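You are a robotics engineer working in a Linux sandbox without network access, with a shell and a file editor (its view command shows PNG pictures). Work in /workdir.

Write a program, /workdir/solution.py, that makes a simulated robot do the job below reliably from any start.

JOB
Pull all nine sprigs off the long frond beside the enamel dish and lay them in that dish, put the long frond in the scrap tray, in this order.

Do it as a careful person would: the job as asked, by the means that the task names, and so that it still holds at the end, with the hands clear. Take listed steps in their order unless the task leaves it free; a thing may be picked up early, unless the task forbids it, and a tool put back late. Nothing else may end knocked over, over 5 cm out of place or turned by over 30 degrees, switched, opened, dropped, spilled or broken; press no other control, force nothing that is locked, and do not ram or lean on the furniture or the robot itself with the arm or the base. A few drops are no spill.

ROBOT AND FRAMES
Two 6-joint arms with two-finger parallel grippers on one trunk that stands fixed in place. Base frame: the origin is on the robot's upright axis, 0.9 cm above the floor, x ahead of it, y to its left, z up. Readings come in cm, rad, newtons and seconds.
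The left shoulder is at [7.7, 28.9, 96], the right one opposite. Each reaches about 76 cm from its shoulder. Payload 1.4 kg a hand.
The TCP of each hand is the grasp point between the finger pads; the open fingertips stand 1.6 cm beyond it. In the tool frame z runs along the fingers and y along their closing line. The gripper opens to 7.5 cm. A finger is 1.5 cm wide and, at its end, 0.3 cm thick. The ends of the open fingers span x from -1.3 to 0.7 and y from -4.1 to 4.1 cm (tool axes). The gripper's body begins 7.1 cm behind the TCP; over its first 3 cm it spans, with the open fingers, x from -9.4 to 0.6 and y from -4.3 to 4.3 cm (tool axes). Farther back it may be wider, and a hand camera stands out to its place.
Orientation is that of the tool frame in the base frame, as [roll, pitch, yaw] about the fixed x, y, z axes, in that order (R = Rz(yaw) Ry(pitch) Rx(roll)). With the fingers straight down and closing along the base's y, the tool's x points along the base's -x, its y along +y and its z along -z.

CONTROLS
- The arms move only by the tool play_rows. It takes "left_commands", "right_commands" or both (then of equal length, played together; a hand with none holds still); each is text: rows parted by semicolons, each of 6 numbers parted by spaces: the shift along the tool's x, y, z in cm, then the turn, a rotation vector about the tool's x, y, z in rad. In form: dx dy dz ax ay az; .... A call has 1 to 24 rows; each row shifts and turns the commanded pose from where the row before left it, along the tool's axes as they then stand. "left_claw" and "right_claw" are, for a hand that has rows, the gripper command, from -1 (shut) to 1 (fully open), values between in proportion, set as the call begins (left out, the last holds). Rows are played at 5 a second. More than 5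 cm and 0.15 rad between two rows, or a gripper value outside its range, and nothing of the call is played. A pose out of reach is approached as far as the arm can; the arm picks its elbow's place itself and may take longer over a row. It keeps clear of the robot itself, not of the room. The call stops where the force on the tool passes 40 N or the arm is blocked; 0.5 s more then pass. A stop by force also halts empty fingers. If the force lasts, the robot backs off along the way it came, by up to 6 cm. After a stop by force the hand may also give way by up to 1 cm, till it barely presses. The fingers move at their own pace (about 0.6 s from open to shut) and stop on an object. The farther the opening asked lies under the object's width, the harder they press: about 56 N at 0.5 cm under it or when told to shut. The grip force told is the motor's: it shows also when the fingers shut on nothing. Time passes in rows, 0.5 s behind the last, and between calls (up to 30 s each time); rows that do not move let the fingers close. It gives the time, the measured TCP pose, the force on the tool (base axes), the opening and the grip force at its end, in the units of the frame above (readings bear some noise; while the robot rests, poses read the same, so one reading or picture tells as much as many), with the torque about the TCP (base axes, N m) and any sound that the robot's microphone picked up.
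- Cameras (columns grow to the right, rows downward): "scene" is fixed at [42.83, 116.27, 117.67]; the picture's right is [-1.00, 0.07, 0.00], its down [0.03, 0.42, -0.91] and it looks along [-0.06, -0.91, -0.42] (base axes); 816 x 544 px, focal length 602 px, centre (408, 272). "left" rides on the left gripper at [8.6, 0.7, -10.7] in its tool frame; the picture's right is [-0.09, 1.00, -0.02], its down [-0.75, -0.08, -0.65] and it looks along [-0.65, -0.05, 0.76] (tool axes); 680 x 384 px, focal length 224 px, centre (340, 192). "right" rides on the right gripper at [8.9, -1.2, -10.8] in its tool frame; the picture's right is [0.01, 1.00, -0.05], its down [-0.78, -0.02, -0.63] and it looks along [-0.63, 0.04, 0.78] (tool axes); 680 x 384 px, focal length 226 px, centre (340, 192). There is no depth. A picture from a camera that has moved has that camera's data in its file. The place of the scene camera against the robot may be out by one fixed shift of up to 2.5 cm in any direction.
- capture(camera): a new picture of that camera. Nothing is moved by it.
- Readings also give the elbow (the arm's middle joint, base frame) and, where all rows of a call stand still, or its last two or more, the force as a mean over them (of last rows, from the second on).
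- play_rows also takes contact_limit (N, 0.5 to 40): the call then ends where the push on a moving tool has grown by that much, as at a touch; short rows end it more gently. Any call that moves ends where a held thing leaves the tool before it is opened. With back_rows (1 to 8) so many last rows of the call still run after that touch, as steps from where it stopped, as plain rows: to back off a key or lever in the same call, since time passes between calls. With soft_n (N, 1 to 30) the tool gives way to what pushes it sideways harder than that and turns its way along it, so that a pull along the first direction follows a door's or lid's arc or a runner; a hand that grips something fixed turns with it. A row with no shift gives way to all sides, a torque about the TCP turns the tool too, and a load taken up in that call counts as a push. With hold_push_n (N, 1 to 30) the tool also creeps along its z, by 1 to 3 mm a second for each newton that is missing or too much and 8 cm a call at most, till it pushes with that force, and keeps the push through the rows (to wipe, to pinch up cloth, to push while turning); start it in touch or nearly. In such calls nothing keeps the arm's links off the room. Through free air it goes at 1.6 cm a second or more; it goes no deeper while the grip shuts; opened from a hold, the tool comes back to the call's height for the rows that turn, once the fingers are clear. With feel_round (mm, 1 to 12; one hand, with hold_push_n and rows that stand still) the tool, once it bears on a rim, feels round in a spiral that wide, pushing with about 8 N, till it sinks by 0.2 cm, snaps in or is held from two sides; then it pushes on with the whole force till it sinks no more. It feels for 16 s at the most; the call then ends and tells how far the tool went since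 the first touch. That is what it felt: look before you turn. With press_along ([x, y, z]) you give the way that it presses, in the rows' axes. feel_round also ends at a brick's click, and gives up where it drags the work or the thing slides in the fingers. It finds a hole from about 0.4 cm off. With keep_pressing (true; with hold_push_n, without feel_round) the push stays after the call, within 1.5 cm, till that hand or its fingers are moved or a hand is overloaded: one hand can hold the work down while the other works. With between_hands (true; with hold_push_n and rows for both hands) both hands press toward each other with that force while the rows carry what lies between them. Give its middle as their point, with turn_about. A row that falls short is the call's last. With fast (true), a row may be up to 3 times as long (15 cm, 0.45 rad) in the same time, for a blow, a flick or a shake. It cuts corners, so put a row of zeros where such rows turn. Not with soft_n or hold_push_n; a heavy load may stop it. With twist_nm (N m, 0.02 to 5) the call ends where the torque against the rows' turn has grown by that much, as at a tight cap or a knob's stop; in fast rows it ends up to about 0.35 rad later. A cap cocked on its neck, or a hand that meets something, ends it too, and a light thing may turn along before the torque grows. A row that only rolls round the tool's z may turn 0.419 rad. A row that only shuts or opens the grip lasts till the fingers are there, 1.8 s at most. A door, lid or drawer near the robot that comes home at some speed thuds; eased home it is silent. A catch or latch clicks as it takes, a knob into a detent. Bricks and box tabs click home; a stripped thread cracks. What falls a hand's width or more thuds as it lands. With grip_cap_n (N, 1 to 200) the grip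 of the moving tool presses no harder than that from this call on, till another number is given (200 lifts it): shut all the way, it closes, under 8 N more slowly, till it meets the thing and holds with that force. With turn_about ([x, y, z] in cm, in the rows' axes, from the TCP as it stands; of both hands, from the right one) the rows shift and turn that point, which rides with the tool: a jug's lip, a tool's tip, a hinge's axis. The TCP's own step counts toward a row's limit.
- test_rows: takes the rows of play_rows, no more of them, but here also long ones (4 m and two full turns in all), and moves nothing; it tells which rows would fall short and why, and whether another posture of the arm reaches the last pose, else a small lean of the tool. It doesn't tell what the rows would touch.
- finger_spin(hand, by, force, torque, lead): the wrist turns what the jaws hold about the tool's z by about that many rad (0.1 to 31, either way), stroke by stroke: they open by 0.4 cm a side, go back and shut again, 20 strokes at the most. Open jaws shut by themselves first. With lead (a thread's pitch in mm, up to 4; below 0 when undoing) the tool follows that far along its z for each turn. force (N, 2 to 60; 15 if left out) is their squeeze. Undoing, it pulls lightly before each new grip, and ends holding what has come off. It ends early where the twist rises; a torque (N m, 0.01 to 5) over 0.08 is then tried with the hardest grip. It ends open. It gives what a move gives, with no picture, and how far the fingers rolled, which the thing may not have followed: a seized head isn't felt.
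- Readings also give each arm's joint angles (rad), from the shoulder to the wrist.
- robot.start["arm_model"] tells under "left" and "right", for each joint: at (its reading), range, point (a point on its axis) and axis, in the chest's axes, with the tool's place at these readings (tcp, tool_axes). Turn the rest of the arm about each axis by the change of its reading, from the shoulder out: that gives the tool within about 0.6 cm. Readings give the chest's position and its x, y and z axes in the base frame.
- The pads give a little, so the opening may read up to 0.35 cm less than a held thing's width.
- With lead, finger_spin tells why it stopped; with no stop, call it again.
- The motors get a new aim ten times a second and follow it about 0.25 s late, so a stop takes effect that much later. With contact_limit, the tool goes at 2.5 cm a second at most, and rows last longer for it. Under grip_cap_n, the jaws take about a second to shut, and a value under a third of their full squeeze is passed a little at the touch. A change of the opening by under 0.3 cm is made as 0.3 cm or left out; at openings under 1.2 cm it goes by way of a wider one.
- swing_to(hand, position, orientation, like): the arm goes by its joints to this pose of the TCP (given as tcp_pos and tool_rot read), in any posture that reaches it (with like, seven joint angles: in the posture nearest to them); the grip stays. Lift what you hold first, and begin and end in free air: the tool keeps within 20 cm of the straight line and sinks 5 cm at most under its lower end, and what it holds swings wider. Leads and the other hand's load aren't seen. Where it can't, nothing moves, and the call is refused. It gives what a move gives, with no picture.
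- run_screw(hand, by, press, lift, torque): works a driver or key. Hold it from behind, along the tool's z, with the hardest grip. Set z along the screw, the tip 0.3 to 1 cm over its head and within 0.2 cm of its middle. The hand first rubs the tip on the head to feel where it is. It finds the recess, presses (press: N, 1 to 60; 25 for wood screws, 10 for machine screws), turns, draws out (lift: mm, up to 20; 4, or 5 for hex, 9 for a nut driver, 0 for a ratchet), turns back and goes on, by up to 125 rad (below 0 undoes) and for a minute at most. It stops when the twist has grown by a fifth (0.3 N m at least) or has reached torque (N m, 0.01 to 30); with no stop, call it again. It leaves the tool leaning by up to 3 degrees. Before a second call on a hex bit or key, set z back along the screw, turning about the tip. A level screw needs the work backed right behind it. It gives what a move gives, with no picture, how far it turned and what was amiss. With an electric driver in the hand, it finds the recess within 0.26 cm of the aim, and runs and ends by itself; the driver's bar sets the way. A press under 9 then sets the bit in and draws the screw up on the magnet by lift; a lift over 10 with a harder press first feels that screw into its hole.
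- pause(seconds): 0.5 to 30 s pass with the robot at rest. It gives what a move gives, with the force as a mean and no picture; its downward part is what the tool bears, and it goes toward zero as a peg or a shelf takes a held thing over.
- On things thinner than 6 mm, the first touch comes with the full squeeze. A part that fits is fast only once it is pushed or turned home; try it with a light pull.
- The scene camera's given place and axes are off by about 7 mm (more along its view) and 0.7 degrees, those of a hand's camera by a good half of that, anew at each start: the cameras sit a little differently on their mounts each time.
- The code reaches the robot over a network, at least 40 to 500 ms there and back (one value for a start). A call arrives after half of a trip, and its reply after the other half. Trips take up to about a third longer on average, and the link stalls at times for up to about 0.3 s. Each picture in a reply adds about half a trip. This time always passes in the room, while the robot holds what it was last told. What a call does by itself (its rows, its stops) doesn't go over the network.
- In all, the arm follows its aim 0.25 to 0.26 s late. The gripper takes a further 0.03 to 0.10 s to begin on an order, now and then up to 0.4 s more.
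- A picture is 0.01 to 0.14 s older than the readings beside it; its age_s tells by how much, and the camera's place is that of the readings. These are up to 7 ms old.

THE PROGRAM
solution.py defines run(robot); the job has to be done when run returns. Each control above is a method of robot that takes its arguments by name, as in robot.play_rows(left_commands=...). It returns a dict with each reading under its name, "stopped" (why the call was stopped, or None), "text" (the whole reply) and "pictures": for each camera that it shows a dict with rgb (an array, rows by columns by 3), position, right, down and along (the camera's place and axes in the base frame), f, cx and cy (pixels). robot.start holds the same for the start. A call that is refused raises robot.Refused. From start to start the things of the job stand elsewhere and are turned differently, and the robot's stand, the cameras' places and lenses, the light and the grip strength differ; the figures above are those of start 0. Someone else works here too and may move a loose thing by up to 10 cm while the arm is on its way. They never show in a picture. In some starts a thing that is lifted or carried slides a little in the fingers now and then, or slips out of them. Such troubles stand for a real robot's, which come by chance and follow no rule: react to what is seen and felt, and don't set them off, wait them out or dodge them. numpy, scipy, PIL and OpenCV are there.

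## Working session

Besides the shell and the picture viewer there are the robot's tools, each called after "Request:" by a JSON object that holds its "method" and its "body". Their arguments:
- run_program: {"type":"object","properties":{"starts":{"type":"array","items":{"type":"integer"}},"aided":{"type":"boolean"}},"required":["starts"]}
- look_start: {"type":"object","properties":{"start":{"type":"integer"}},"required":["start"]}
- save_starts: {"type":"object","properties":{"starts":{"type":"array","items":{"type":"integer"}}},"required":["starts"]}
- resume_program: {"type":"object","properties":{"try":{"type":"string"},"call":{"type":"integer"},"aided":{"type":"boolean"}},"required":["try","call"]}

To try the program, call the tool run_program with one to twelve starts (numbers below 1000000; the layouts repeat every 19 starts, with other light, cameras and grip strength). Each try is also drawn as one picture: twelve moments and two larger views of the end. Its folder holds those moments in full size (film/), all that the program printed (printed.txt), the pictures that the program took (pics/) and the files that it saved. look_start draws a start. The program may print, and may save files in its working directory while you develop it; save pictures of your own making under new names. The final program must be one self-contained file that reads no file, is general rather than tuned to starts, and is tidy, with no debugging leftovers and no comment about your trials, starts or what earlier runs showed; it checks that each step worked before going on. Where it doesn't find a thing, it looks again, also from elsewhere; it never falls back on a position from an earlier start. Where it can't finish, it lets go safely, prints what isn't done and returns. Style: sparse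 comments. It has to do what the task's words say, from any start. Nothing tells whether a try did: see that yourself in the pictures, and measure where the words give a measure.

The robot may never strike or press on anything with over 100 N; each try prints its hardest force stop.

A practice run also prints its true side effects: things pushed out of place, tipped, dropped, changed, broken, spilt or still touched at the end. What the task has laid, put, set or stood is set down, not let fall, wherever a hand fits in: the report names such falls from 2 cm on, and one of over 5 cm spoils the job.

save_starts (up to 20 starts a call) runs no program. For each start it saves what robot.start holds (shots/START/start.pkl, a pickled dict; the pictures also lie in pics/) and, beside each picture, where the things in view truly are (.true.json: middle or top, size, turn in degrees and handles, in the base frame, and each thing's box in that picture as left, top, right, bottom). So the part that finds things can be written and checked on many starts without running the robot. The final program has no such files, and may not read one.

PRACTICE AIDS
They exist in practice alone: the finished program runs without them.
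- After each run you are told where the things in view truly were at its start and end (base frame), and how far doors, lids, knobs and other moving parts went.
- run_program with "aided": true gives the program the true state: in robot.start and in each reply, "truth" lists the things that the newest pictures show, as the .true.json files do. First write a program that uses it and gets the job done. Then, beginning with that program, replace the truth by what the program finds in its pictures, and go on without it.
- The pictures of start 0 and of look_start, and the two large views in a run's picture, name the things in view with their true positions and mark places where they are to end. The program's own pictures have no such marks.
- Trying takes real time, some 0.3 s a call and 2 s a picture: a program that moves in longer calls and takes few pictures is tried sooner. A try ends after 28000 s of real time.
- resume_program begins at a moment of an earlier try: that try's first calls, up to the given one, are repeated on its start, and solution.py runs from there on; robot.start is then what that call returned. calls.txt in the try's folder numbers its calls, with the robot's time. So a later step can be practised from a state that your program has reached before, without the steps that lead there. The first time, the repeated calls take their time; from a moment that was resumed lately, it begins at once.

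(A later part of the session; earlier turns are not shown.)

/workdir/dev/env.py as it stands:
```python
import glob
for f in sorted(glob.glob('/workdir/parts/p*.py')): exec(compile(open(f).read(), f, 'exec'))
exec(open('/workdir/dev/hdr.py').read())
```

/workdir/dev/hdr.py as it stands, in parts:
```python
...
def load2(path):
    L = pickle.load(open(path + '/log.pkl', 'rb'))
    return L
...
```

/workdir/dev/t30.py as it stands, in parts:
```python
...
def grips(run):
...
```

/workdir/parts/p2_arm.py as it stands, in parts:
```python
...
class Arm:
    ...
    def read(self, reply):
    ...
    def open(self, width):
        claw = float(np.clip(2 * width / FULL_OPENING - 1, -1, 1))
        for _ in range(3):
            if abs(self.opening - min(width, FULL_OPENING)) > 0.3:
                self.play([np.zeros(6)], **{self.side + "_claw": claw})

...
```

```bash
cd /workdir && cat parts/p3* parts/p4*
```

```text
# ---------------------------------------------------------------- camera calibration, dish and tray

def fingertip_shift(views):
    """How far the camera sits from its stated mount, judged by the wide-open fingertips."""
    view, per_cm = views[0], 40
    light = np.max([v.light for v in views], 0)
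    tips, rays = [], []
    for side in (-1, 1):
        tip = np.array([0.5, side * (view.opening / 2 + 0.13), FINGERTIP[2]])
        grid = tip + plane_grid((-3, 3), (-4, 3), per_cm)[..., [2, 0, 1]]
        patch = np.exp(np.nan_to_num(view.sample(light, view.tool(grid)), nan=1.0))
        across, along, _ = np.moveaxis(plane_grid((-1, 1), (-1.4, 0.5), per_cm), -1, 0)
        wedge = (along < 0) & (np.abs(across - 0.1 * side * along) < 0.15 - 0.25 * along)
        fit = cv2.matchTemplate(np.minimum(patch, 2.2), -blur(wedge, 3), cv2.TM_CCOEFF_NORMED)
        _, score, _, (left, top) = cv2.minMaxLoc(fit)
        window = np.s_[top:top + wedge.shape[0], left:left + wedge.shape[1]]
        level = (np.median(patch[window][wedge]) + np.median(patch[window][along > 0.2])) / 2
        parts, _ = ndimage.label(patch[window] < level)
        finger = grid[window][parts == np.bincount(parts[wedge], minlength=2)[1:].argmax() + 1]
        if score < 0.7 or len(finger) == 0:
            return None
        end = finger[finger[:, 2] > finger[:, 2].max() - 0.15]
        tips.append(tip)
        rays.append(np.r_[end[:, :2].mean(0), end[:, 2].max()])
    camera = view.tool.inverse(view.camera.p)
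    across = [np.eye(3) - np.outer(ray, ray) for ray in unit(rays - camera)]
    return np.linalg.solve(sum(across), sum(a @ tip for a, tip in zip(across, tips))) - camera


def best_placement(image, grid, template, yaws, favour=1.0):
    """Slide and turn template(xy), which is centred on the origin, over an image of a plane grid."""
    step = grid[0, 1, 0] - grid[0, 0, 0]
    half = int(28 / step)
    patch = np.dstack(np.meshgrid(*[step * np.arange(-half, half + 1)] * 2))
    padded = cv2.copyMakeBorder(np.float32(np.nan_to_num(image)), *[half] * 4, cv2.BORDER_CONSTANT)
    best = (-np.inf, None, 0.0)
    for yaw in yaws:
        weights = np.float32(template(patch @ rot(yaw * UP)[:2, :2]))
        _, score, _, (column, row) = cv2.minMaxLoc(favour * cv2.matchTemplate(padded, weights, cv2.TM_CCORR))
        if score > best[0]:
            best = (score, grid[row, column], yaw)
    return best[0], Pose.level(*best[1:])


class Vessel:
    """A shallow rounded box; its frame lies under its middle, with x along its length."""

    floor = 0.4

    def __init__(self, half, corner, height):
        self.half, self.corner, self.height, self.pose = np.array(half), corner, height, None
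        points, normals, inner = [], [], lifted(self.half - corner)
        for quarter in range(4):
            out, along = heading(quarter * np.pi / 2), heading((quarter + 1) * np.pi / 2)
            first, last = (out - along) * inner, (out + along) * inner
            line = np.linspace(first, last, int(np.linalg.norm(last - first) / 0.6))
            bend = [heading((quarter + part) * np.pi / 2) for part in (0.25, 0.5, 0.75)]
            points += list(line) + [last] * len(bend)
            normals += [out] * len(line) + bend
        self.normals = np.array(normals)
        self.edge = np.array(points) + corner * self.normals + height * UP

    def edge_distance(self, xy):
        beyond = np.abs(xy[..., :2]) - self.half + self.corner
        return np.linalg.norm(np.maximum(beyond, 0), axis=-1) + np.minimum(beyond.max(-1), 0) - self.corner

    def find(self, view, heights, x_range=(15, 80), y_range=(-35, 100)):
        """Search a stretch of the bench at the given heights; None if the vessel isn't seen."""
        found = []
        for z in heights:
            grid = plane_grid(x_range, y_range, 2, z)
            found.append(best_placement(self.evidence(view, grid), grid, self.template,
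                                        np.radians(np.arange(10, 171, 4))))
        fits = (self.fit(view, pose, tilt=0.05, lift=3.0) for _, pose in sorted(found, key=lambda item: -item[0]))
        return next((pose for pose in fits if pose), None)

    def follow(self, view):
        """Bring the known pose up to date from a picture; False if the vessel isn't seen."""
        seen = self.fit(view, self.pose) or self.find(view, [self.pose.p[2]])
        if seen is None or abs(seen.p[2] - self.pose.p[2]) > 1.5:
            note("   vessel not seen", type(self).__name__, getattr(self, "last", [])[:3])  #dbg
            return False
        seen = seen.turned(np.cross(seen.R[:, 2], UP), view.tool.p)
        self.pose = Pose.level(seen.p, seen.yaw)
        return True

    def fit(self, view, pose, tilt=0.02, lift=0.7):
        """Draw a pose onto the vessel's edge in a picture; None if too little of the edge agrees."""
        points, normals = self.edge, self.normals
        spread = np.array([3.0, 3.0, lift, tilt, tilt, 0.1])

        def moved(x):
            return pose.turned(x[3:] * spread[3:], view.tool.p).shifted(x[:3] * spread[:3])

        x = np.zeros(6)
        for search in (2.6, 1.4, 0.7):
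            now = moved(x)
            offsets = np.arange(-search, search, 0.04)
            response = self.edge_response(view, now(points[:, None] + offsets[:, None] * normals[:, None]))
            in_view = np.isfinite(response[:, np.abs(offsets) < 0.5]).all(1)
            response = np.nan_to_num(response)
            seen = in_view & (response.max(1) > 1)
            if seen.sum() < 30:
                return None
            near_peak = np.abs(offsets - offsets[response.argmax(1), None]) < 0.4
            weight = np.maximum(response - response.max(1, keepdims=True) / 2, 1e-9) * near_peak
            edge = view.pixels(now(points + (weight @ offsets / weight.sum(1))[:, None] * normals))[seen]
            along = view.pixels(now(points + 0.1 * np.cross(UP, normals))) - view.pixels(now(points))
            across = unit(along[:, ::-1] * [1, -1])[seen]

            def misses(x):
                return dot(view.pixels(moved(x)(points[seen])) - edge, across)

            x = least_squares(lambda x: np.r_[softened(misses(x), 2.5 * search) / 1.5, x], x).x
        agree = np.abs(misses(x)) < 2.0
        sides = np.abs(normals[seen][agree]).sum(0)[:2]
        self.last = (agree.sum(), in_view.sum(), np.abs(misses(x))[agree].mean().round(2), edge[agree])  #dbg
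        return moved(x) if agree.sum() > 0.78 * in_view.sum() and sides.min() > 7 else None


class Dish(Vessel):
    """Known by its blue rim."""

    PER_CM, REACH = 5, 24

    def __init__(self):
        super().__init__((14.35, 9.85), 2.4, 2.9)
        self.grid = plane_grid(*[(-self.REACH, self.REACH)] * 2, self.PER_CM, self.floor + SPRIG_HEIGHT / 2)
        self.leafy = np.zeros(self.grid.shape[:2], bool)
        self.free = np.full(self.leafy.shape, 99.0)

    def take_stock(self, view):
        """Note where leaves lie in the dish."""
        leaf = view.sample(view.unhidden(view.leaf), self.pose(self.grid))
        self.leafy = np.where(np.isnan(leaf), self.leafy, leaf > 0.55) & (self.edge_distance(self.grid) < -0.8)
        covered = cv2.morphologyEx(np.uint8(self.leafy), cv2.MORPH_OPEN, disc(1))
        covered = cv2.morphologyEx(covered, cv2.MORPH_CLOSE, disc(7))
        self.free = np.minimum(cv2.distanceTransform(1 - covered, cv2.DIST_L2, 5) / self.PER_CM, 99)

    def room(self, points):
        """Distance from points in the dish's frame to the nearest leaf that lies in it."""
        cells = np.round((points[..., :2] + self.REACH) * self.PER_CM)
        cells = np.clip(cells, 0, len(self.free) - 1).astype(int)
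        return self.free[cells[..., 1], cells[..., 0]]

    def mark_clutter(self, view):
        rays = view.rays(np.dstack(np.indices(view.leaf.shape)[::-1])) @ self.pose.R
        camera = self.pose.inverse(view.camera.p)
        slopes = rays[..., :2] / np.maximum(-rays[..., 2:], 0.2)
        room = self.room(camera[:2] + slopes * (camera[2] - self.grid[0, 0, 2]))
        view.clutter = room < 0.6 + 0.7 * np.linalg.norm(slopes, axis=-1)

    def rim(self, view):
        ridge = cv2.morphologyEx(view.blue, cv2.MORPH_TOPHAT, disc(9))
        return view.unhidden(np.minimum(ridge / 0.1, (view.blue + 0.2) / 0.1), 3)

    def evidence(self, view, grid):
        bold = cv2.dilate(np.uint8(self.rim(view) > 1.8), disc(1))
        return blur(np.nan_to_num(view.sample(bold, grid + self.height * UP)), 1.5)

    def template(self, xy):
        distance = np.abs(self.edge_distance(xy))
        return (distance < 0.6) - 0.2 * ((distance > 2) & (distance < 4))

    def edge_response(self, view, lines):
        return view.sample(self.rim(view), lines)


class Tray(Vessel):
    """Known by its dark grey shape on the bench."""

    def __init__(self):
        super().__init__((18.87, 5.87), 1.5, 3.5)

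    def evidence(self, view, grid):
        signs = (0.85 - view.light) / 0.4, (view.blue + 0.17) / 0.1, (0.2 - view.green) / 0.1
        grey = np.where(view.near_hand, np.nan, np.clip(signs, 0, 1).prod(0))
        return view.sample(grey, grid + self.height / 2 * UP) - 0.5

    def template(self, xy):
        distance = self.edge_distance(xy)
        return (distance < 0) - 1.2 * ((distance > 1.5) & (distance < 4.5))

    def edge_response(self, view, lines):
        """The step to the lighter bench or, where the wall's outside shows, the light rim above it."""
        light = view.sample(np.where(view.near_hand, np.nan, view.light), lines)
        step = ndimage.gaussian_filter1d(light, 3, axis=1, order=1, mode="nearest")
        ridge = light - ndimage.grey_opening(np.nan_to_num(light), (1, 21), mode="nearest")
        facing = dot(unit(view.camera.p - lines.mean(1)), unit(lines[:, -1] - lines[:, 0])) > 0.28
        return np.where(facing[:, None], 12 * ridge, 90 * step)


def wrist_skew(views, poses):
    """The turn about the wrist's axes that brings sightings of one thing level and together."""
    def misses(x):
        out = [x[:3] / 0.08]
        for view, pose in zip(views, poses):
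            pose = pose.turned(x[:3] @ view.wrist_axes, view.tool.p)
            out += [(pose.p - x[3:6]) / 0.3, rotvec(pose.R @ rot(-x[6] * UP)) / 0.012]
        return np.concatenate(out)

    x = least_squares(misses, np.r_[0, 0, 0, poses[-1].p, poses[-1].yaw]).x
    note("   skew", np.degrees(x[:3]), "misses", np.abs(misses(x)).max())  #dbg
    if np.abs(misses(x)).max() > 4:
        raise Setback("the sightings of the dish don't agree")
    return x[:3], Pose.level(x[3:6], x[6])


# ---------------------------------------------------------------- the frond's shape and pose

STEM_LENGTH, STEM_RADIUS, SPRIG_HEIGHT = 33.0, 0.3, 1.8
STEM_MIDDLE, STEM_ENDS = np.array([STEM_LENGTH / 2, 0, STEM_RADIUS]), np.outer([0, STEM_LENGTH], [1, 0, 0])
# Frond frame: from under the butt, x along the stem. Roughly where each sprig joins and has its middle.
SPRIG_ROOTS = np.outer([7.0, 7.0, 14.4, 14.4, 21.9, 21.9, 28.8, 28.8, STEM_LENGTH], [1, 0])
SPRIG_MIDDLES = np.array([[9.5, -5], [9, 5], [17, -4.5], [16.5, 5], [24.5, -4], [25, 4],
                          [32, -3.5], [32, 3], [38, 0]])
SPRIG_DIRECTIONS = lifted(unit(SPRIG_MIDDLES - SPRIG_ROOTS))
POINTS_PER_CM = 14


def sprig_distances(xy):
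    along = SPRIG_DIRECTIONS[:, :2]
    offset = xy[..., None, :] - SPRIG_MIDDLES
    return np.linalg.norm(offset - np.clip(dot(offset, along), -1, 1)[..., None] * along, axis=-1)


def spot_frond(view, near, sprigs, yaw=None):
    """Rough pose of a frond with the given sprigs that lies somewhere round a spot on the bench, or None."""
    middle = np.array([STEM_LENGTH / 2, 0, SPRIG_HEIGHT / 3])

    def contrast(inner, outer):
        return inner / max(inner.sum(), 1) - 1.5 * outer / max(outer.sum(), 1)

    def template(xy):
        xy = xy + middle[:2]
        sprig = sprig_distances(xy)[..., sprigs].min(-1, initial=99)
        stem = np.hypot(xy[..., 0] - np.clip(xy[..., 0], 0, STEM_LENGTH), xy[..., 1])
        return np.dstack([contrast(sprig < 1.9, (sprig > 2.9) & (sprig < 6)), contrast(stem < 0.6, (stem > 1) & (stem < 2))])

    grid = near + plane_grid((-32, 32), (-42, 42), 2.5, middle[2])
    evidence = view.sample(blur(np.dstack([view.leaf, view.stalk]) * ~view.clutter[..., None], 1), grid)
    favour = 1 / (1 + (np.linalg.norm(grid - near, axis=-1) / 28) ** 4)
    yaws = np.arange(-np.pi, np.pi, 0.05) if yaw is None else yaw + np.arange(-1.2, 1.2, 0.03)
    score, pose = best_placement(evidence, grid, template, yaws, favour)
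    note("   spot", score, pose.p, np.degrees(pose.yaw))  #dbg
    return pose @ Pose(-middle) if score > (0.35 if sprigs else 0.13) else None


def follow_features(views, grid):
    """Pixels of the same spots in several views, matched on a plane grid; nan where not seen."""
    textures, leaves, masks = [], [], []
    for view in views:
        light = view.sample(view.unhidden(view.light, 2), grid)
        good = np.isfinite(light) & (unit(view.camera.p - grid)[..., 2] > 0.55)
        light = np.where(np.isfinite(light), light, np.nanmedian(light))
        light -= blur(light, 6)
        textures.append(np.uint8(np.clip(128 + 45 * light / np.sqrt(blur(light ** 2, 8) + 1e-3), 0, 255)))
        leaves.append(blur(np.nan_to_num(view.sample(view.leaf, grid)) * good, 3))
        masks.append(cv2.erode(np.uint8(good), disc(7)))
    flow = dict(winSize=(13, 13), maxLevel=2, flags=cv2.OPTFLOW_USE_INITIAL_FLOW)
    steps = np.array([grid[0, 1], grid[1, 0]]) - grid[0, 0]
    tracks = []
    for texture, leaf, mask in zip(textures, leaves, masks):
        spots = cv2.goodFeaturesToTrack(texture, 160, 0.05, 8, mask=mask, blockSize=7)
        if spots is None:
            continue
        spots, seen = spots[:, 0], []
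        for view, other, other_leaf, other_mask in zip(views, textures, leaves, masks):
            shift = np.float32(cv2.minMaxLoc(cv2.matchTemplate(np.pad(other_leaf, 30), leaf, cv2.TM_CCORR))[3]) - 30
            there, found, error = cv2.calcOpticalFlowPyrLK(texture, other, spots, spots + shift, **flow)
            back = cv2.calcOpticalFlowPyrLK(other, texture, there, there - shift, **flow)[0]
            good = (found[:, 0] > 0) & (error[:, 0] < 22) & (np.linalg.norm(back - spots, axis=1) < 0.5)
            good &= ndimage.map_coordinates(other_mask, there.T[::-1], order=0) > 0
            seen.append(np.where(good[:, None], view.pixels(grid[0, 0] + there @ steps), np.nan))
        tracks += [track for track in np.stack(seen, 1) if np.isfinite(track[:, 0]).sum() >= 3]
    if len(tracks) < 100:
        raise Setback("the pictures of the frond don't match")
    return np.array(tracks)


def adjust_cameras(views, stated, tracks, x):
    """Bundle adjustment that keeps the cameras near their stated poses; gives the well-fixed points."""
    seen = np.isfinite(tracks[..., 0])

    def triangulate(x):
        for view, camera, own in zip(views, stated, x[3:].reshape(-1, 6)):
            turn = 0.07 * x[:3] @ view.wrist_axes + 0.012 * own[:3]
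            view.camera = camera.turned(turn, view.tool.p).shifted(0.3 * own[3:])
        rays = np.stack([view.rays(np.nan_to_num(tracks[:, i])) for i, view in enumerate(views)], 1)
        across = (np.eye(3) - rays[..., None] * rays[..., None, :]) * seen[..., None, None]
        centres = np.einsum("tvij,vj->ti", across, [view.camera.p for view in views])
        points = np.linalg.solve(across.sum(1), centres[..., None])[..., 0]
        return points, np.nan_to_num(np.stack([view.pixels(points) for view in views], 1) - tracks)

    def misses(x, tolerance):
        errors = triangulate(x)[1]
        errors = errors / np.sqrt(1 + (errors ** 2).sum((1, 2), keepdims=True) / tolerance ** 2)
        return np.r_[errors[seen].ravel() / 0.4, x]

    for tolerance in (15, 4, 1.1):
        x = least_squares(misses, x, args=(tolerance,), max_nfev=6).x
    points, errors = triangulate(x)
    return x, points[np.abs(errors).max((1, 2)) < 0.6]


def consensus(views, images, grid):
    """What most views see at the points of a grid, and how much they disagree."""
    samples = np.array([view.sample(image, grid) for view, image in zip(views, images)])
    steepness = np.float32([unit(view.camera.p - grid)[..., 2] for view in views])
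    weights = trust = steepness ** 4 * np.isfinite(samples[..., 0]) + 1e-6
    samples = np.nan_to_num(samples)
    for _ in range(3):
        mean = (samples * trust[..., None]).sum(0) / trust.sum(0)[..., None]
        apart = ((samples - mean) ** 2).sum(-1)
        trust = weights / (apart + 0.02)
    return mean, (weights * apart / (apart + 0.04)).sum(0) / weights.sum(0)


class Frond:
    """The leaves of each sprig as points in the frond's frame, learnt from views of it on the bench."""

    def __init__(self, views, rough):
        stated = [view.camera for view in views]
        x = np.zeros(3 + 6 * len(views))
        for _ in range(2):
            tracks = follow_features(views, rough(plane_grid((-5, 45), (-13, 13), 10, 0.5)))
            x, points = adjust_cameras(views, stated, tracks, x)
        note("   BA", len(tracks), len(points), np.degrees(0.07 * x[:3]), np.abs(x[3:]).max())  #dbg
        self.skew = 0.07 * x[:3]
        bench = self.bench_plane(views, points, rough)
        images = [np.dstack([view.unhidden(2 * view.green, 2), view.light]) for view in views]
        whole = bench(plane_grid((-3, 43), (-11, 11), 4))
        for view, image in zip(views, images):
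            image -= np.nanmedian(view.sample(image, whole)[view.sample(view.unhidden(view.leaf), whole) < 0.1], 0)
        self.pose = self.stem_line(views, images, bench)
        self.sweep(views, images)
        cloud = self.cloud(range(len(SPRIG_ROOTS)))
        note("   learnt likeness", np.array([likeness(*compare(view, self.pose, *cloud, 0.1)[2:]) for view in views]))  #dbg
        if min(likeness(*compare(view, self.pose, *cloud, 0.1)[2:]) for view in views) < 0.75:
            raise Setback("the frond moved while it was looked at")

    @staticmethod
    def bench_plane(views, points, rough):
        leafy = np.nanmedian([view.sample(cv2.dilate(view.leaf, disc(4)), points[None])[0] for view in views], 0)
        local = rough.inverse(points[leafy < 0.2]) - [20, 0, 0]
        if len(local) < 10:
            raise Setback("the bench under the frond wasn't made out")

        def misses(k):
            return np.r_[softened((local[:, 2] - local[:, :2] @ k[:2] - k[2]) / 0.1, 1.5), k[:2] / 0.02]

        plane = least_squares(misses, [0, 0, np.median(local[:, 2])]).x
        note("   plane", np.degrees(plane[:2]), plane[2], len(local), np.median(np.abs(misses(plane))))  #dbg
        return rough @ Pose().turned([plane[1], -plane[0], 0], np.array([20, 0, 0])).shifted(plane[2] * UP)

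    @staticmethod
    def stem_line(views, images, bench):
        grid = plane_grid((-6, 30), (-3, 3), 20, STEM_RADIUS)
        colour = consensus(views, images, bench(grid))[0]
        pale_green = np.clip(colour[..., 0], 0, 0.3) * np.clip(2 + colour[..., 1] / 0.25, 0, 1)
        ridge = blur(pale_green, 2)
        ridge -= (np.roll(ridge, 10, 0) + np.roll(ridge, -10, 0)) / 2
        along, columns = grid[0, :, 0], np.arange(grid.shape[1])
        lines = np.array([np.linspace(*ends, len(along)).round().astype(int)
                          for ends in itertools.product(range(len(grid)), repeat=2)])
        rows = lines[ridge[lines, columns].sum(1).argmax()]
        profile = ridge[rows, columns][along < 6]
        end = np.cumsum(profile - np.median(profile[-50:]) / 2).argmin()
        butt, ahead = grid[rows[end], end], grid[rows[-1], -1] - grid[rows[0], 0]
        note("   stem", butt, ridge[rows, columns].mean(), np.median(profile[-50:]))  #dbg
        return bench @ Pose.level(butt - STEM_RADIUS * UP, np.arctan2(ahead[1], ahead[0]))

    def sweep(self, views, images):
        """Give each spot of the frond the height at which the views agree best on its colour."""
        grid = plane_grid((3, 43), (-11, 11), POINTS_PER_CM)
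        least = np.full(grid.shape[:2], np.inf)
        green = np.zeros_like(least)
        for height in np.arange(0, 2.4, 0.12):
            colour, discord = consensus(views, images, self.pose(lifted(grid[..., :2], height)))
            discord = blur(discord, POINTS_PER_CM / 4) + blur(discord, 1) / 4
            better = discord < least
            least[better], green[better], grid[better, 2] = discord[better], colour[better, 0], height
        on_stem = (np.abs(grid[..., 1]) < 0.45) & (grid[..., 0] < STEM_LENGTH)
        leafy = np.uint8(green > np.where(on_stem, 0.8, 0.55) * np.percentile(green, 95))
        leafy = cv2.morphologyEx(leafy, cv2.MORPH_OPEN, disc(2)) > 0
        self.debug = grid, green, leafy  #dbg
        points, patch = grid[leafy], ndimage.label(leafy)[0][leafy]
        distance = sprig_distances(points[:, :2])
        votes = np.zeros((patch.max() + 1, len(SPRIG_ROOTS)))
        np.add.at(votes, (patch, distance.argmin(1)), 1)
        owner = np.where(votes[patch] > 0.25 * votes[patch].max(1, keepdims=True), distance, np.inf).argmin(1)
        self.leaves = [points[(owner == i) & (distance[:, i] < 4.3)] for i in range(len(SPRIG_ROOTS))]
        if min(len(leaves) for leaves in self.leaves) < 3 * POINTS_PER_CM ** 2:
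            raise Setback("not every sprig was seen")
        self.hulls = [convex(np.vstack([leaves[:, :2], root])) for leaves, root in zip(self.leaves, SPRIG_ROOTS)]

    def cloud(self, sprigs):
        """Points on the stem and the given sprigs, the area that each stands for, and which are leaf."""
        along, around = np.meshgrid(np.arange(0, STEM_LENGTH, 0.1), np.linspace(0, 2 * np.pi, 12, endpoint=False))
        radius = STEM_RADIUS * (1 - 0.55 * along / STEM_LENGTH)
        stem = np.dstack([along, radius * np.cos(around), STEM_RADIUS + radius * np.sin(around)]).reshape(-1, 3)
        points = np.vstack([stem] + [self.leaves[i] for i in sprigs])
        areas = np.full(len(points), POINTS_PER_CM ** -2.0)
        areas[:len(stem)] = 0.2 * radius.ravel() / len(around)
        return points, areas, np.arange(len(points)) >= len(stem)

    def outline(self, sprigs):
        """Points along the top of the stem and round the top of the given sprigs."""
        stem = lifted(np.outer(np.arange(0, STEM_LENGTH, 0.2), [1, 0]), 2 * STEM_RADIUS)
        return np.vstack([stem] + [polygon_points(self.hulls[i]) + SPRIG_HEIGHT * UP for i in sprigs])

    def track(self, view, pose, sprigs, about, spread):
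        """Refine a pose until the drawn frond covers the pictured one; also tells how well it does.

        spread is the doubt about the pose: shifts along and turns about the frond's axes at a point.
        """
        self.last = [np.zeros(6)]  #dbg
        if not sprigs:
            return track_stem(view, pose, about, spread)
        cloud, x = self.cloud(sprigs), np.zeros(6)
        for softness in np.geomspace(1.3, 0.1, 16):
            now = pose @ Pose().turned(x[3:], about).shifted(x[:3])
            where, slope, drawn, seen, share = compare(view, now, *cloud, softness)
            change = -np.c_[slope, np.cross(where - about, slope)]
            weight = 80 * share / ((0.25 * drawn.max(initial=0.01)) ** 2 + (seen - drawn) ** 2)
            x += np.linalg.solve(np.diag(spread ** -2) + change.T * weight @ change,
                                 change.T * weight @ (seen - drawn) - x / spread ** 2)
        self.last = [x]  #dbg
        return pose @ Pose().turned(x[3:], about).shifted(x[:3]), likeness(drawn, seen, share)

    def leafiness(self, view, pose):
        """How leafy each sprig's place looks; nan where it is mostly hidden or seen too flatly."""
        image = np.where(view.clutter | view.near_hand, np.nan, view.leaf)
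        values = np.full(len(self.leaves), np.nan)
        for sprig, leaves in enumerate(map(pose, self.leaves)):
            seen = view.sample(image, leaves[None])
            if np.isfinite(seen).mean() > 0.4 and unit(view.camera.p - leaves.mean(0))[2] > 0.55:
                values[sprig] = np.nanmean(seen)
        return values


def track_stem(view, pose, about, spread):
    """As Frond.track, for the bare stem: the picture is searched for its line, and that line for its ends."""
    image = view.uncluttered(view.stalk, 2)
    camera = pose.inverse(view.camera.p)
    along, offsets = np.arange(-6, STEM_LENGTH + 6, 0.2), np.arange(-6, 6, 0.08)
    axis = lifted(np.outer(along, [1, 0]), STEM_RADIUS)
    normal = unit(np.cross([1, 0, 0], camera - axis[0]))
    grid = axis + offsets[:, None, None] * normal
    stalk = view.sample(image, pose(grid))
    signs = ndimage.gaussian_filter1d(np.nan_to_num(stalk - 0.3), 1.2, axis=0)
    on_stem, columns = np.abs(along - STEM_LENGTH / 2) < STEM_LENGTH / 2, np.arange(len(along))
    weight = on_stem / np.linalg.norm(axis - camera, axis=1)

    ends = np.indices((len(offsets),) * 2).reshape(2, -1).T
    sway = np.c_[[normal] * 2, np.cross(axis[[0, -1]] - about, normal)] * spread
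    surprise = dot(offsets[ends] @ np.linalg.inv(sway @ sway.T + 0.3 * np.eye(2)), offsets[ends])
    lines = np.linspace(*ends.T, len(along), axis=1).round().astype(np.int16)
    rows = lines[(signs[lines, columns] @ weight / weight.sum() - 0.003 * surprise).argmax()]
    line, profile = grid[rows, columns], stalk[rows, columns]
    seen = np.isfinite(profile)
    found = np.flatnonzero(on_stem & (profile > 0.3))
    if len(found) < 25:
        return pose, 0.0
    plane = unit(np.cross(line[0] - camera, line[-1] - camera))
    marks = [(axis[i], plane / 0.05) for i in found[[0, -1]]]
    for end, way in ((0, -1), (STEM_LENGTH, 1)):
        i = (way * np.cumsum(signs[rows, columns]) - 0.1 * (along - end) ** 2).argmax()
        if seen[max(i - 6, 0):i + 7].all() and abs(along[i] - end) < 4 < abs(about[0] - end):
            marks.append(([end, 0, STEM_RADIUS], np.cross(plane, unit(line[i] - camera)) / 0.3))

    def moved(x):
        return Pose().turned(x[3:] * spread[3:], about).shifted(x[:3] * spread[:3])

    points, normals = map(np.array, zip(*marks))
    x = least_squares(lambda x: np.r_[dot(moved(x)(points) - camera, normals), x], np.zeros(6)).x
    note("    stem", x * spread, along[found[[0, -1]]], [m[0][0] for m in marks[2:]])  #dbg
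    return pose @ moved(x), np.average(profile[seen] > 0.3, weights=weight[seen])


def polygon_points(corners, step=0.1):
    sides = [np.linspace(a, b, int(np.linalg.norm(b - a) / step) + 1, endpoint=False)
             for a, b in zip(corners, np.roll(corners, -1, 0))]
    return lifted(np.vstack(sides))


def likeness(drawn, seen, share):
    return share @ (drawn * seen) / np.sqrt((share @ drawn ** 2) * (share @ seen ** 2) + 1e-4)


def compare(view, pose, points, areas, is_leaf, softness):
    """Draw a cloud as the view would show it, and blur drawing and picture by softness (cm).

    For pixels near the drawing: their place and the drawing's slope in the cloud's frame,
    both values, and the share that each should have in a fit.
    """
    image, tones = view.leaf, np.where(is_leaf, 1, 0.35)
    camera = pose.inverse @ view.camera
    depth = camera.inverse(points)[:, 2]
    pixels = np.round(view.pixels(pose(points))).astype(int)
    inside = (pixels >= 0).all(1) & (pixels < image.shape[::-1]).all(1) & (depth > 3)
    if not inside.any():
        return np.zeros((0, 3)), np.zeros((0, 3)), np.zeros(0), np.zeros(0), np.zeros(0)
    covers = areas * (view.f / depth) ** 2 * np.where(is_leaf, np.abs(camera.p - points)[:, 2] / depth + 0.1, 1)
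    cover, toned, deep = (
        blur(np.bincount(pixels[inside] @ [1, image.shape[1]], (covers * value)[inside], image.size)
             .reshape(image.shape), 0.7) for value in (1, tones, depth))
    drawn = toned / np.maximum(cover, 1)
    clear = np.isfinite(view.uncluttered(image, 2))
    sigma = np.clip(softness * view.f / np.percentile(depth[inside], 20), 1, 20)
    every = np.s_[::int(sigma), ::int(sigma)]
    slope = blur(np.dstack(np.gradient(drawn)[::-1]) * clear[..., None], sigma)[every]
    drawn, seen, cover, deep = np.moveaxis(
        blur(np.dstack([drawn, np.where(clear, image, drawn), cover, deep]), sigma)[every], -1, 0)
    near = (cover > 0.01 * cover.max()) & clear[every]
    rays = (np.argwhere(near)[:, ::-1] * int(sigma) - view.centre) / view.f
    local = lifted(rays, 1.0) * (deep[near] / cover[near])[:, None]
    slope = np.c_[slope[near], -dot(slope[near], rays)] * view.f / local[:, 2:]
    share = np.linalg.norm(local, axis=1) ** -2
    share /= share.sum() + 1e-3
    # Far leaves look faint in a blurred picture.
    gain = np.clip(share @ drawn[near] / (share @ seen[near] + 1e-6), 1, 3)
    return camera(local), slope @ camera.R.T, drawn[near], gain * seen[near], share
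```

```bash
cd /workdir && cat dev/build.py dev/ed.py dev/n.sh dev/m.sh dev/t57.py; ls dev runs | head -150
```

```text
import sys, glob, re
mode = sys.argv[1] if len(sys.argv) > 1 else 'dev'
src = "".join(open(f).read().rstrip('\n') + "\n\n\n" for f in sorted(glob.glob('/workdir/parts/p*.py'))).rstrip('\n') + "\n"
if mode == 'final':
    src = "".join(l for l in src.splitlines(True) if not l.rstrip().endswith('#dbg'))
else:
    for f in sys.argv[2:]: src += "\n" + open(f).read()
    src += open('/workdir/dev/wrap.py').read()
compile(src, 'solution.py', 'exec')
open('/workdir/solution.py', 'w').write(src)
print(len(src.splitlines()), 'lines')
def edit(name, *pairs):
    import glob
    p=glob.glob(f'/workdir/parts/{name}*')[0] if '/' not in name else name; s=open(p).read()
    for a,b in zip(pairs[::2],pairs[1::2]):
        if isinstance(a,tuple):
            i=s.index(a[0]); j=s.index(a[1],i); s=s[:i]+b+s[j:]
        else:
            assert s.count(a)==1,(s.count(a),a); s=s.replace(a,b)
    open(p,'w').write(s)
#!/bin/bash
for r in "$@"; do echo "## $r"; grep -e SETBACK -e FAILED -e ATTACHED -e STRAY -e SHORT -e 'not seen' -e Trace -e snap $r/notes.txt | cut -c1-150 | head -${N:-14}; grep -e 'PULL' $r/notes.txt | sed -E 's/^\[([0-9]+) .*PULL /\1:s/' | tr '\n' ';'; echo; tail -1 $r/notes.txt; done
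cd /workdir
(python3 dev/mock.py $1 0 1 2 3 4 5 6 7 8 9 > /tmp/m1 2>&1 &  python3 dev/mock.py $1 10 11 12 13 14 15 16 17 18 > /tmp/m2 2>&1; wait); cat /tmp/m1 /tmp/m2 | sed 's/pluck.frond-left:1.1[0-9]*//; s/learn_frond.bowl right:[-0-9.]*//' | cut -c1-230 | head -${H:-45}
exec(open('/workdir/dev/env.py').read())
import re
P=lambda r,s:Pose(r[s+'_tcp_pos'],Rotation.from_euler('xyz',r[s+'_tool_rot']).as_matrix())
rows=[]
for run in sys.argv[2:]:
    L=None
    for l in open(run+'/notes.txt'):
        if 'PULL' not in l: continue
        p=l.split('PULL')[1].split();c=int(l.split()[0][1:])
        if p[0] not in sys.argv[1]: continue
        L=L or load2(run)
        g=max(i for i in range(1,c) if L[i]['call'][1].get('left_claw')==-1 and L[i]['call'][1].get('grip_cap_n',9)<5 and L[i-1]['call'][0]=='capture')
        b=max(i for i in range(g) if 'left_tcp_pos' in L[i]);T=P(L[b],'left');e=g
        while set(L[e+1]['call'][1].get('left_commands','x'))<=set('0.; '): e+=1
        sp=lambda r:min((t for t in r['truth'] if t['name']=='leafy sprig'),key=lambda t:np.linalg.norm(t['centre']-T.p))
        try: a,z=sp(L[b]),sp(L[e]);mv=f"sprig{(np.array(z['centre'])-a['centre'])@T.R[:,1]:+.2f} yaw{z['yaw']-a['yaw']:+.0f} tilt{a['tilt']}>{z['tilt']}"
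        except Exception as x: mv=''
        rows.append((p[0],int(p[1])>0,float(p[3]),f"s{p[0]} {'XX' if p[5]=='0' or float(p[4])<3.2 else '  '} {run[5:8]}_{run[14:]:>3} {g} {p[1]} "+' '.join(f"{r['left_gripper_width']}/{r['left_gripper_force']}"+'|'*(r is L[e]) for r in L[g:c+1])+f" Ldy{(P(L[e],'left').p-T.p)@T.R[:,1]:+.2f} Rdy{(P(L[e],'right').p-P(L[b],'right').p)@T.R[:,1]:+.2f} "+mv))
for r in sorted(rows): print(r[-1])
dev:
base.py
bowls.pkl
build.py
dense.py
e1.py
e10.py
e11.py
e12.py
e13.py
e14.py
e15.py
e16.py
e2.py
e3.py
e4.py
e5.py
e6.py
e7.py
e8.py
e9.py
ed.py
env.py
ev.py
exp_lib.py
g.sh
hdr.py
lag.py
m.sh
mock.py
mont.py
n.sh
reach.py
rect.py
see.py
sfm.py
snap.py
t1.py
t10.py
t11.py
t12.py
t13.py
t14.py
t15.py
t16.py
t17.py
t18.py
t19.py
t2.py
t20.py
t21.py
t22.py
t23.py
t24.py
t25.py
t26.py
t27.py
t28.py
t29.py
t3.py
t30.py
t31.py
t32.py
t33.py
t34.py
t35.py
t36.py
t37.py
t38.py
t39.py
t4.py
t40.py
t41.py
t42.py
t43.py
t44.py
t45.py
t46.py
t47.py
t48.py
t49.py
t5.py
t50.py
t51.py
t52.py
t53.py
t54.py
t55.py
t56.py
t57.py
t58.py
t6.py
t7.py
t8.py
t9.py
top.py
wrap.py

runs:
002_start6
003_start7
005_start7
006_start7
007_start11
007_start13
007_start4
007_start5
007_start6
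008_start1
008_start10
008_start14
008_start15
008_start16
008_start17
008_start2
008_start3
008_start8
008_start9
009_start0
009_start11
009_start13
009_start18
009_start4
010_start7
011_start7
012_start7
013_start1
013_start10
013_start16
013_start2
013_start3
013_start9
014_start45
014_start49
014_start51
014_start57
015_start64
015_start68
015_start70
015_start76
016_start64
017_start64
018_start64
019_start64
020_start64
021_start64
022_start64
023_start77
023_start80
023_start81
```

```bash
cd /workdir && python3 dev/t57.py 0246 runs/03[3-8]* 2>&1 | cut -c1-190 | head -70; ls runs | tail -32 | tr '\n' ' '; df -h /workdir | tail -1
```

```text
Traceback (most recent call last):
  File "/workdir/dev/t57.py", line 12, in <module>
    g=max(i for i in range(1,c) if L[i]['call'][1].get('left_claw')==-1 and L[i]['call'][1].get('grip_cap_n',9)<5 and L[i-1]['call'][0]=='capture')
ValueError: max() iterable argument is empty
029_start82 030_start101 030_start109 030_start110 030_start112 030_start113 030_start99 031_start101 031_start109 031_start110 031_start112 031_start114 031_start99 032_start109 033_start116 033_start118 033_start125 033_start128 033_start129 033_start132 034_start116 035_start132 036_start132 037_start128 038_start134 038_start136 038_start138 038_start144 038_start145 038_start146 039_start138 040_start138 /dev/vda        252G  5.5G   76G   7% /
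```

```bash
cd /workdir && python3 dev/t57.py 0246 runs/031* runs/033* runs/038* 2>&1 | cut -c1-190 | head -70; sed -n 1,80p dev/wrap.py
```

```text
Traceback (most recent call last):
  File "/workdir/dev/t57.py", line 12, in <module>
    g=max(i for i in range(1,c) if L[i]['call'][1].get('left_claw')==-1 and L[i]['call'][1].get('grip_cap_n',9)<5 and L[i-1]['call'][0]=='capture')
ValueError: max() iterable argument is empty

# ---- dev wrapper
import pickle, time, traceback
np.set_printoptions(linewidth=200, suppress=True, precision=2)
LOG = []; NOTES = []; TRUTH = {}; STATE = {}
SNAPS = {}
def freeze(job):
    import io
    f = io.BytesIO()
    class P(pickle.Pickler):
        def persistent_id(s, o):
            if o is job.left.robot: return 'robot'
            if isinstance(o, type) and globals().get(o.__name__) is o: return o.__name__
            if isinstance(o, np.ndarray) and o.nbytes > 20000:
                key = f'#{hash(o.tobytes())}'; SNAPS.setdefault(key, o.copy()); return key
    P(f).dump(job.__dict__); return f.getvalue()
def thaw(job, robot, run, call):
    import io
    store = pickle.load(open(f'/workdir/runs/{run}/snaps.pkl', 'rb'))
    class U(pickle.Unpickler):
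        def persistent_load(s, name): return robot if name == 'robot' else store[name] if name[0] == '#' else globals()[name]
    old = U(io.BytesIO(store[max(k for k in store if isinstance(k, int) and k <= call)])).load()
    for k, v in old.items():
        if k in ('left', 'right'): v.__dict__ = {**job.__dict__[k].__dict__, **v.__dict__}
        job.__dict__[k] = v
if 'RESUME' in globals():
    _init = Job.__init__
    def init(self, robot):
        _init(self, type('R', (), {'start': pickle.load(open('/workdir/shots/0/start.pkl', 'rb'))})); thaw(self, robot, *RESUME)
    Job.__init__ = init
def note(*a):
    if a[0] == '==': SNAPS[len(LOG) - 1 + globals().get('RESUME', (0, 0))[1]] = freeze(STATE['job'])
    t = next((r['t'] for r in LOG[::-1] if 't' in r), 0)
    NOTES.append(f"[{len(LOG) - 1} {t:.0f}s] " + " ".join(str(np.round(x, 2) if isinstance(x, (float, np.floating)) else x) for x in a))
    if STATE.get('echo'): print(NOTES[-1])
def keep(r):
    for p in (r.get('pictures') or {}).values(): p['index'] = len(LOG)
    for t in r.get('truth') or []:
        if 'top' in t and 'centre' not in t: t = {**t, 'centre': list(np.array(t['top']) + [0, 0, 1.35]), 'tilt': 0}
        TRUTH[t['name'] if t['name'] != 'leafy sprig' else tuple(t['size'][:2])] = t
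    LOG.append({k: ({c: {a: (b if a != 'rgb' or STATE.get('offline') else cv2.imencode('.png', np.asarray(b), [cv2.IMWRITE_PNG_COMPRESSION, 1])[1]) for a, b in p.items()} for c, p in v.items()} if k == 'pictures' else v) for k, v in r.items()})
def truth_error(pose, at=(0, 0, 0), name='long frond'):
    if name not in TRUTH: return ''
    f = TRUTH[name]; a = np.radians(f['yaw'])
    mid = {'long frond': [16.5, 0, .3], 'enamel dish': [0, 0, 1.5], 'scrap tray': [0, 0, 1.75]}[name]
    return f"ERR {pose(mid) - f['centre']} yaw {np.degrees(wrap(2 * (pose.yaw - a)) / 2):.1f} truetilt {f['tilt']}"
class Logged:
    def __init__(s, robot):
        s.robot = robot; s.start = robot.start; s.Refused = robot.Refused; keep(robot.start)
    def __getattr__(s, name):
        def call(**kw):
            r = getattr(s.robot, name)(**kw); keep({**r, 'call': (name, kw)})
            for line in r['text'].splitlines():
                if line.startswith('heard'): note('     HEARD', name, line)
            for side in ('left', 'right'):
                if r.get(side + '_gripper_width', 0) > 1.0 and r.get(side + '_gripper_force', 0) > 6: note('     FORCE', side, r[side + '_gripper_width'], r[side + '_gripper_force'])
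            return r
        return call
SIGHTS = []
def flat(p): return (p.p, p.R)
if 'Frond' in globals():
    _track = Frond.track
    def track(self, view, pose, sprigs, about, spread):
        out = _track(self, view, pose, sprigs, about, spread); views = [view]
        STATE['model'] = (self.leaves, self.hulls, self.debug)
        SIGHTS.append(dict(call=len(LOG) - 1, views=[(v.picture['index'], flat(v.camera), flat(v.tool), v.opening, np.packbits(v.clutter)) for v in views],
                           pose=flat(pose), sprigs=list(sprigs), about=about, spread=spread, out=flat(out[0]), likeness=out[1]))
        return out
    Frond.track = track
_run = run
def run(robot):
    t0 = time.process_time()
    try: _run(Logged(robot))
    except BaseException: note(traceback.format_exc()); print(traceback.format_exc()[-600:])
    finally:
        note('cpu', time.process_time() - t0)
        if True:
            pickle.dump(SNAPS, open('snaps.pkl', 'wb')); pickle.dump(LOG, open('log.pkl', 'wb')); pickle.dump((STATE.get('model'), SIGHTS), open('sights.pkl', 'wb')); open('notes.txt', 'w').write("\n".join(NOTES) + "\n")
```

```bash
cd /workdir && for r in runs/038* runs/033* runs/031*; do python3 dev/t57.py 026 $r 2>/dev/null; done | sort | cut -c1-170
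```

```text
s0    031_101 345 -69 4.46/1.2 4.46/1.1| 4.39/1.2 Ldy+0.17 Rdy+0.00 sprig+0.00 yaw+0 tilt1>1
s0    031_112 352 110 3.69/14.7 3.56/6.1 3.56/6.0| 3.55/5.5 Ldy-0.03 Rdy+0.01 sprig+0.00 yaw+0 tilt2>2
s0    031_114 360 103 4.37/3.2 4.37/3.0| 4.37/2.8 Ldy+0.02 Rdy-0.00 sprig-0.03 yaw+0 tilt3>3
s0    038_136 339 109 4.14/3.6 4.13/2.7| 4.12/3.2 Ldy-0.15 Rdy+0.03 sprig+0.01 yaw+0 tilt2>2
s0    038_144 331 -74 4.34/2.8 4.34/1.7| 4.24/1.8 Ldy+0.08 Rdy+0.04 sprig+0.14 yaw+0 tilt0>0
s0 XX 031_ 99 438 -73 4.71/2.0 4.71/1.3| 3.81/0.1 Ldy+0.13 Rdy+0.01 sprig+0.04 yaw+0 tilt0>0
s0 XX 038_138 322 -74 4.56/1.0 4.54/1.7| 1.72/0.0 Ldy-0.04 Rdy+0.04 sprig+0.02 yaw+0 tilt1>1
s0 XX 038_145 353 -74 4.35/2.7 4.35/2.7| 1.76/0.0 Ldy-0.14 Rdy+0.00 sprig+0.00 yaw+0 tilt1>1
s0 XX 038_146 397 -74 4.63/1.1 4.63/1.2| 1.83/0.0 Ldy-0.03 Rdy+0.02 sprig+0.09 yaw+0 tilt6>6
s2    031_ 99 352 109 4.38/2.6 4.38/2.5| 4.38/2.3 Ldy-0.04 Rdy-0.01 sprig+0.02 yaw+0 tilt1>1
s2    031_101 292 -69 4.83/0.5 4.83/1.7| 4.43/1.0 Ldy+0.02 Rdy+0.00 sprig+0.00 yaw+0 tilt0>1
s2    031_110 293 -69 4.33/3.0 4.33/2.8| 4.33/3.1 Ldy+0.12 Rdy-0.01 sprig+0.02 yaw+0 tilt3>3
s2    031_112 300 109 4.36/2.6 4.36/2.6| 4.36/2.0 Ldy-0.08 Rdy-0.03 sprig-0.08 yaw+0 tilt0>1
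s2    031_114 300 -69 4.33/2.9 4.33/3.3| 4.33/2.8 Ldy+0.10 Rdy-0.00 sprig-0.08 yaw+0 tilt1>1
s2    038_136 241 -64 4.26/3.9 4.24/2.7| 4.24/3.1 Ldy+0.04 Rdy-0.05 sprig-0.12 yaw+0 tilt1>1
s2 XX 031_109 242 -64 4.7/1.0 4.7/0.6| 1.45/0.1 Ldy+0.22 Rdy+0.01 sprig+0.00 yaw+0 tilt1>2
s2 XX 038_138 232 -69 4.81/0.6 4.81/1.5| 2.21/0.1 Ldy+0.07 Rdy+0.00 sprig+0.00 yaw+0 tilt1>1
s2 XX 038_144 278 -68 4.82/0.5 4.82/0.9| 2.0/0.1 Ldy+0.18 Rdy+0.00 sprig+0.00 yaw+0 tilt1>1
s2 XX 038_145 298 -69 4.64/2.3 4.66/2.1| 3.9/0.0 Ldy+0.08 Rdy-0.00 sprig+0.00 yaw+0 tilt0>0
s2 XX 038_146 256 -69 4.81/1.2 4.81/0.8| 1.63/0.0 Ldy-0.11 Rdy-0.01 sprig-0.03 yaw+0 tilt1>1
s6    031_ 99 142 -69 3.9/3.7 3.9/4.0| 3.9/3.5 3.9/2.5 Ldy+0.20 Rdy+0.01 sprig+0.07 yaw+0 tilt1>1
s6    031_109 128 -70 4.03/1.7 4.03/2.1| 4.03/1.7 Ldy-0.12 Rdy-0.03 sprig+0.00 yaw+0 tilt1>1
s6    031_110 131 -70 3.85/2.1 3.87/2.6| 3.85/2.4 Ldy+0.09 Rdy+0.00 sprig+0.00 yaw+0 tilt0>0
s6    031_114 131 -70 3.74/3.7 3.74/3.9| 3.74/3.7 Ldy+0.08 Rdy-0.03 sprig-0.07 yaw+0 tilt2>2
s6    038_136 134 -70 4.02/1.6 4.02/1.2| 4.02/1.9 Ldy-0.02 Rdy-0.00 sprig+0.00 yaw+0 tilt0>0
s6    038_138 126 -70 3.94/1.8 3.94/2.2| 3.94/2.2 Ldy+0.03 Rdy+0.03 sprig+0.04 yaw+1 tilt0>1
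s6    038_144 128 -70 3.76/3.2 3.76/3.1| 3.76/3.3 Ldy+0.11 Rdy-0.01 sprig-0.05 yaw+0 tilt1>1
s6    038_146 132 -70 4.0/2.4 4.0/2.4| 4.0/1.2 Ldy+0.06 Rdy+0.00 sprig+0.03 yaw+0 tilt0>0
s6 XX 031_101 139 -70 4.05/2.0 4.05/2.1| Ldy+0.19 Rdy-0.01 sprig-0.08 yaw+0 tilt1>2
s6 XX 031_112 134 -70 3.92/1.6 3.92/1.9| 3.92/2.5 3.94/2.6 2.9/0.0 Ldy-0.01 Rdy-0.03 sprig+0.00 yaw+0 tilt1>1
s6 XX 038_145 134 -70 3.74/4.0 3.76/4.8| 3.76/4.2 3.78/5.0 2.0/0.0 Ldy+0.09 Rdy+0.02 sprig+0.14 yaw+0 tilt1>1
```

```bash
cd /workdir && cat dev/t58.py | head -20; cat dev/env.py | head -30; cat > dev/t59.py <<'E'
exec(open('/workdir/dev/env.py').read())
rows=[]
for run in sys.argv[1:]:
    L=None
    for l in open(run+'/notes.txt'):
        if 'PULL' not in l: continue
        p=l.split('PULL')[1].split();c=int(l.split()[0][1:])
        L=L or load2(run)
        gs=[i for i in range(1,c) if L[i]['call'][1].get('left_claw')==-1 and L[i]['call'][1].get('grip_cap_n',9)<5 and L[i-1].get('call',[''])[0]=='capture']
        if not gs: continue
        g=max(gs)
        b=max(i for i in range(g) if 'left_tcp_pos' in L[i]);e=g
        while set(L[e+1]['call'][1].get('left_commands','x'))<=set('0.; ') and 'left_claw' not in L[e+1]['call'][1]: e+=1
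        try: rows.append((run,int(p[0]),int(p[1]),float(p[2]),L[g]['call'][1]['grip_cap_n'],L[b]['left_gripper_width'],L[e]['left_gripper_width'],np.mean([r['left_gripper_force'] for r in L[max(g,e-1):e+1]]),L[g]['left_gripper_force'],p[5]=='0' or float(p[4])<L[e]['left_gripper_width']-0.6))
        except Exception as x: print(run,l,x)
pickle.dump(rows,open('/tmp/grips.pkl','wb'));print(len(rows))
E
python3 dev/t59.py runs/02[3-9]* runs/03[0138]*
```

```text
exec(open('/workdir/dev/env.py').read())
for run in sys.argv[1:]:
    L=load2(run);o=[];on=False
    for i,r in enumerate(L[1:],1):
        kw=r['call'][1]
        if 'left_gripper_width' not in r or 'left_commands' not in kw: continue
        if 'left_claw' in kw:
            w=(kw['left_claw']+1)*3.75;was=on;on='grip_cap_n' in kw and w>1
            if on and not was: o.append(f"\n {i}:");n=0
        if on and n<6:
            n+=1;mv=not set(kw['left_commands'])<=set('0.; ')
            o.append((f"[{w:.2f},{kw['grip_cap_n']}]" if 'left_claw' in kw else 'm'*mv)+f"{r['left_gripper_width']}/{r['left_gripper_force']}"+'P'*('heard: pop' in r['text'])+'S'*bool(r['stopped']))
    print(run,*o)
import glob
for f in sorted(glob.glob('/workdir/parts/p*.py')): exec(compile(open(f).read(), f, 'exec'))
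exec(open('/workdir/dev/hdr.py').read())Traceback (most recent call last):
  File "/workdir/dev/t59.py", line 5, in <module>
    for l in open(run+'/notes.txt'):
             ~~~~^^^^^^^^^^^^^^^^^^
FileNotFoundError: [Errno 2] No such file or directory: 'runs/024_start84/notes.txt'
```

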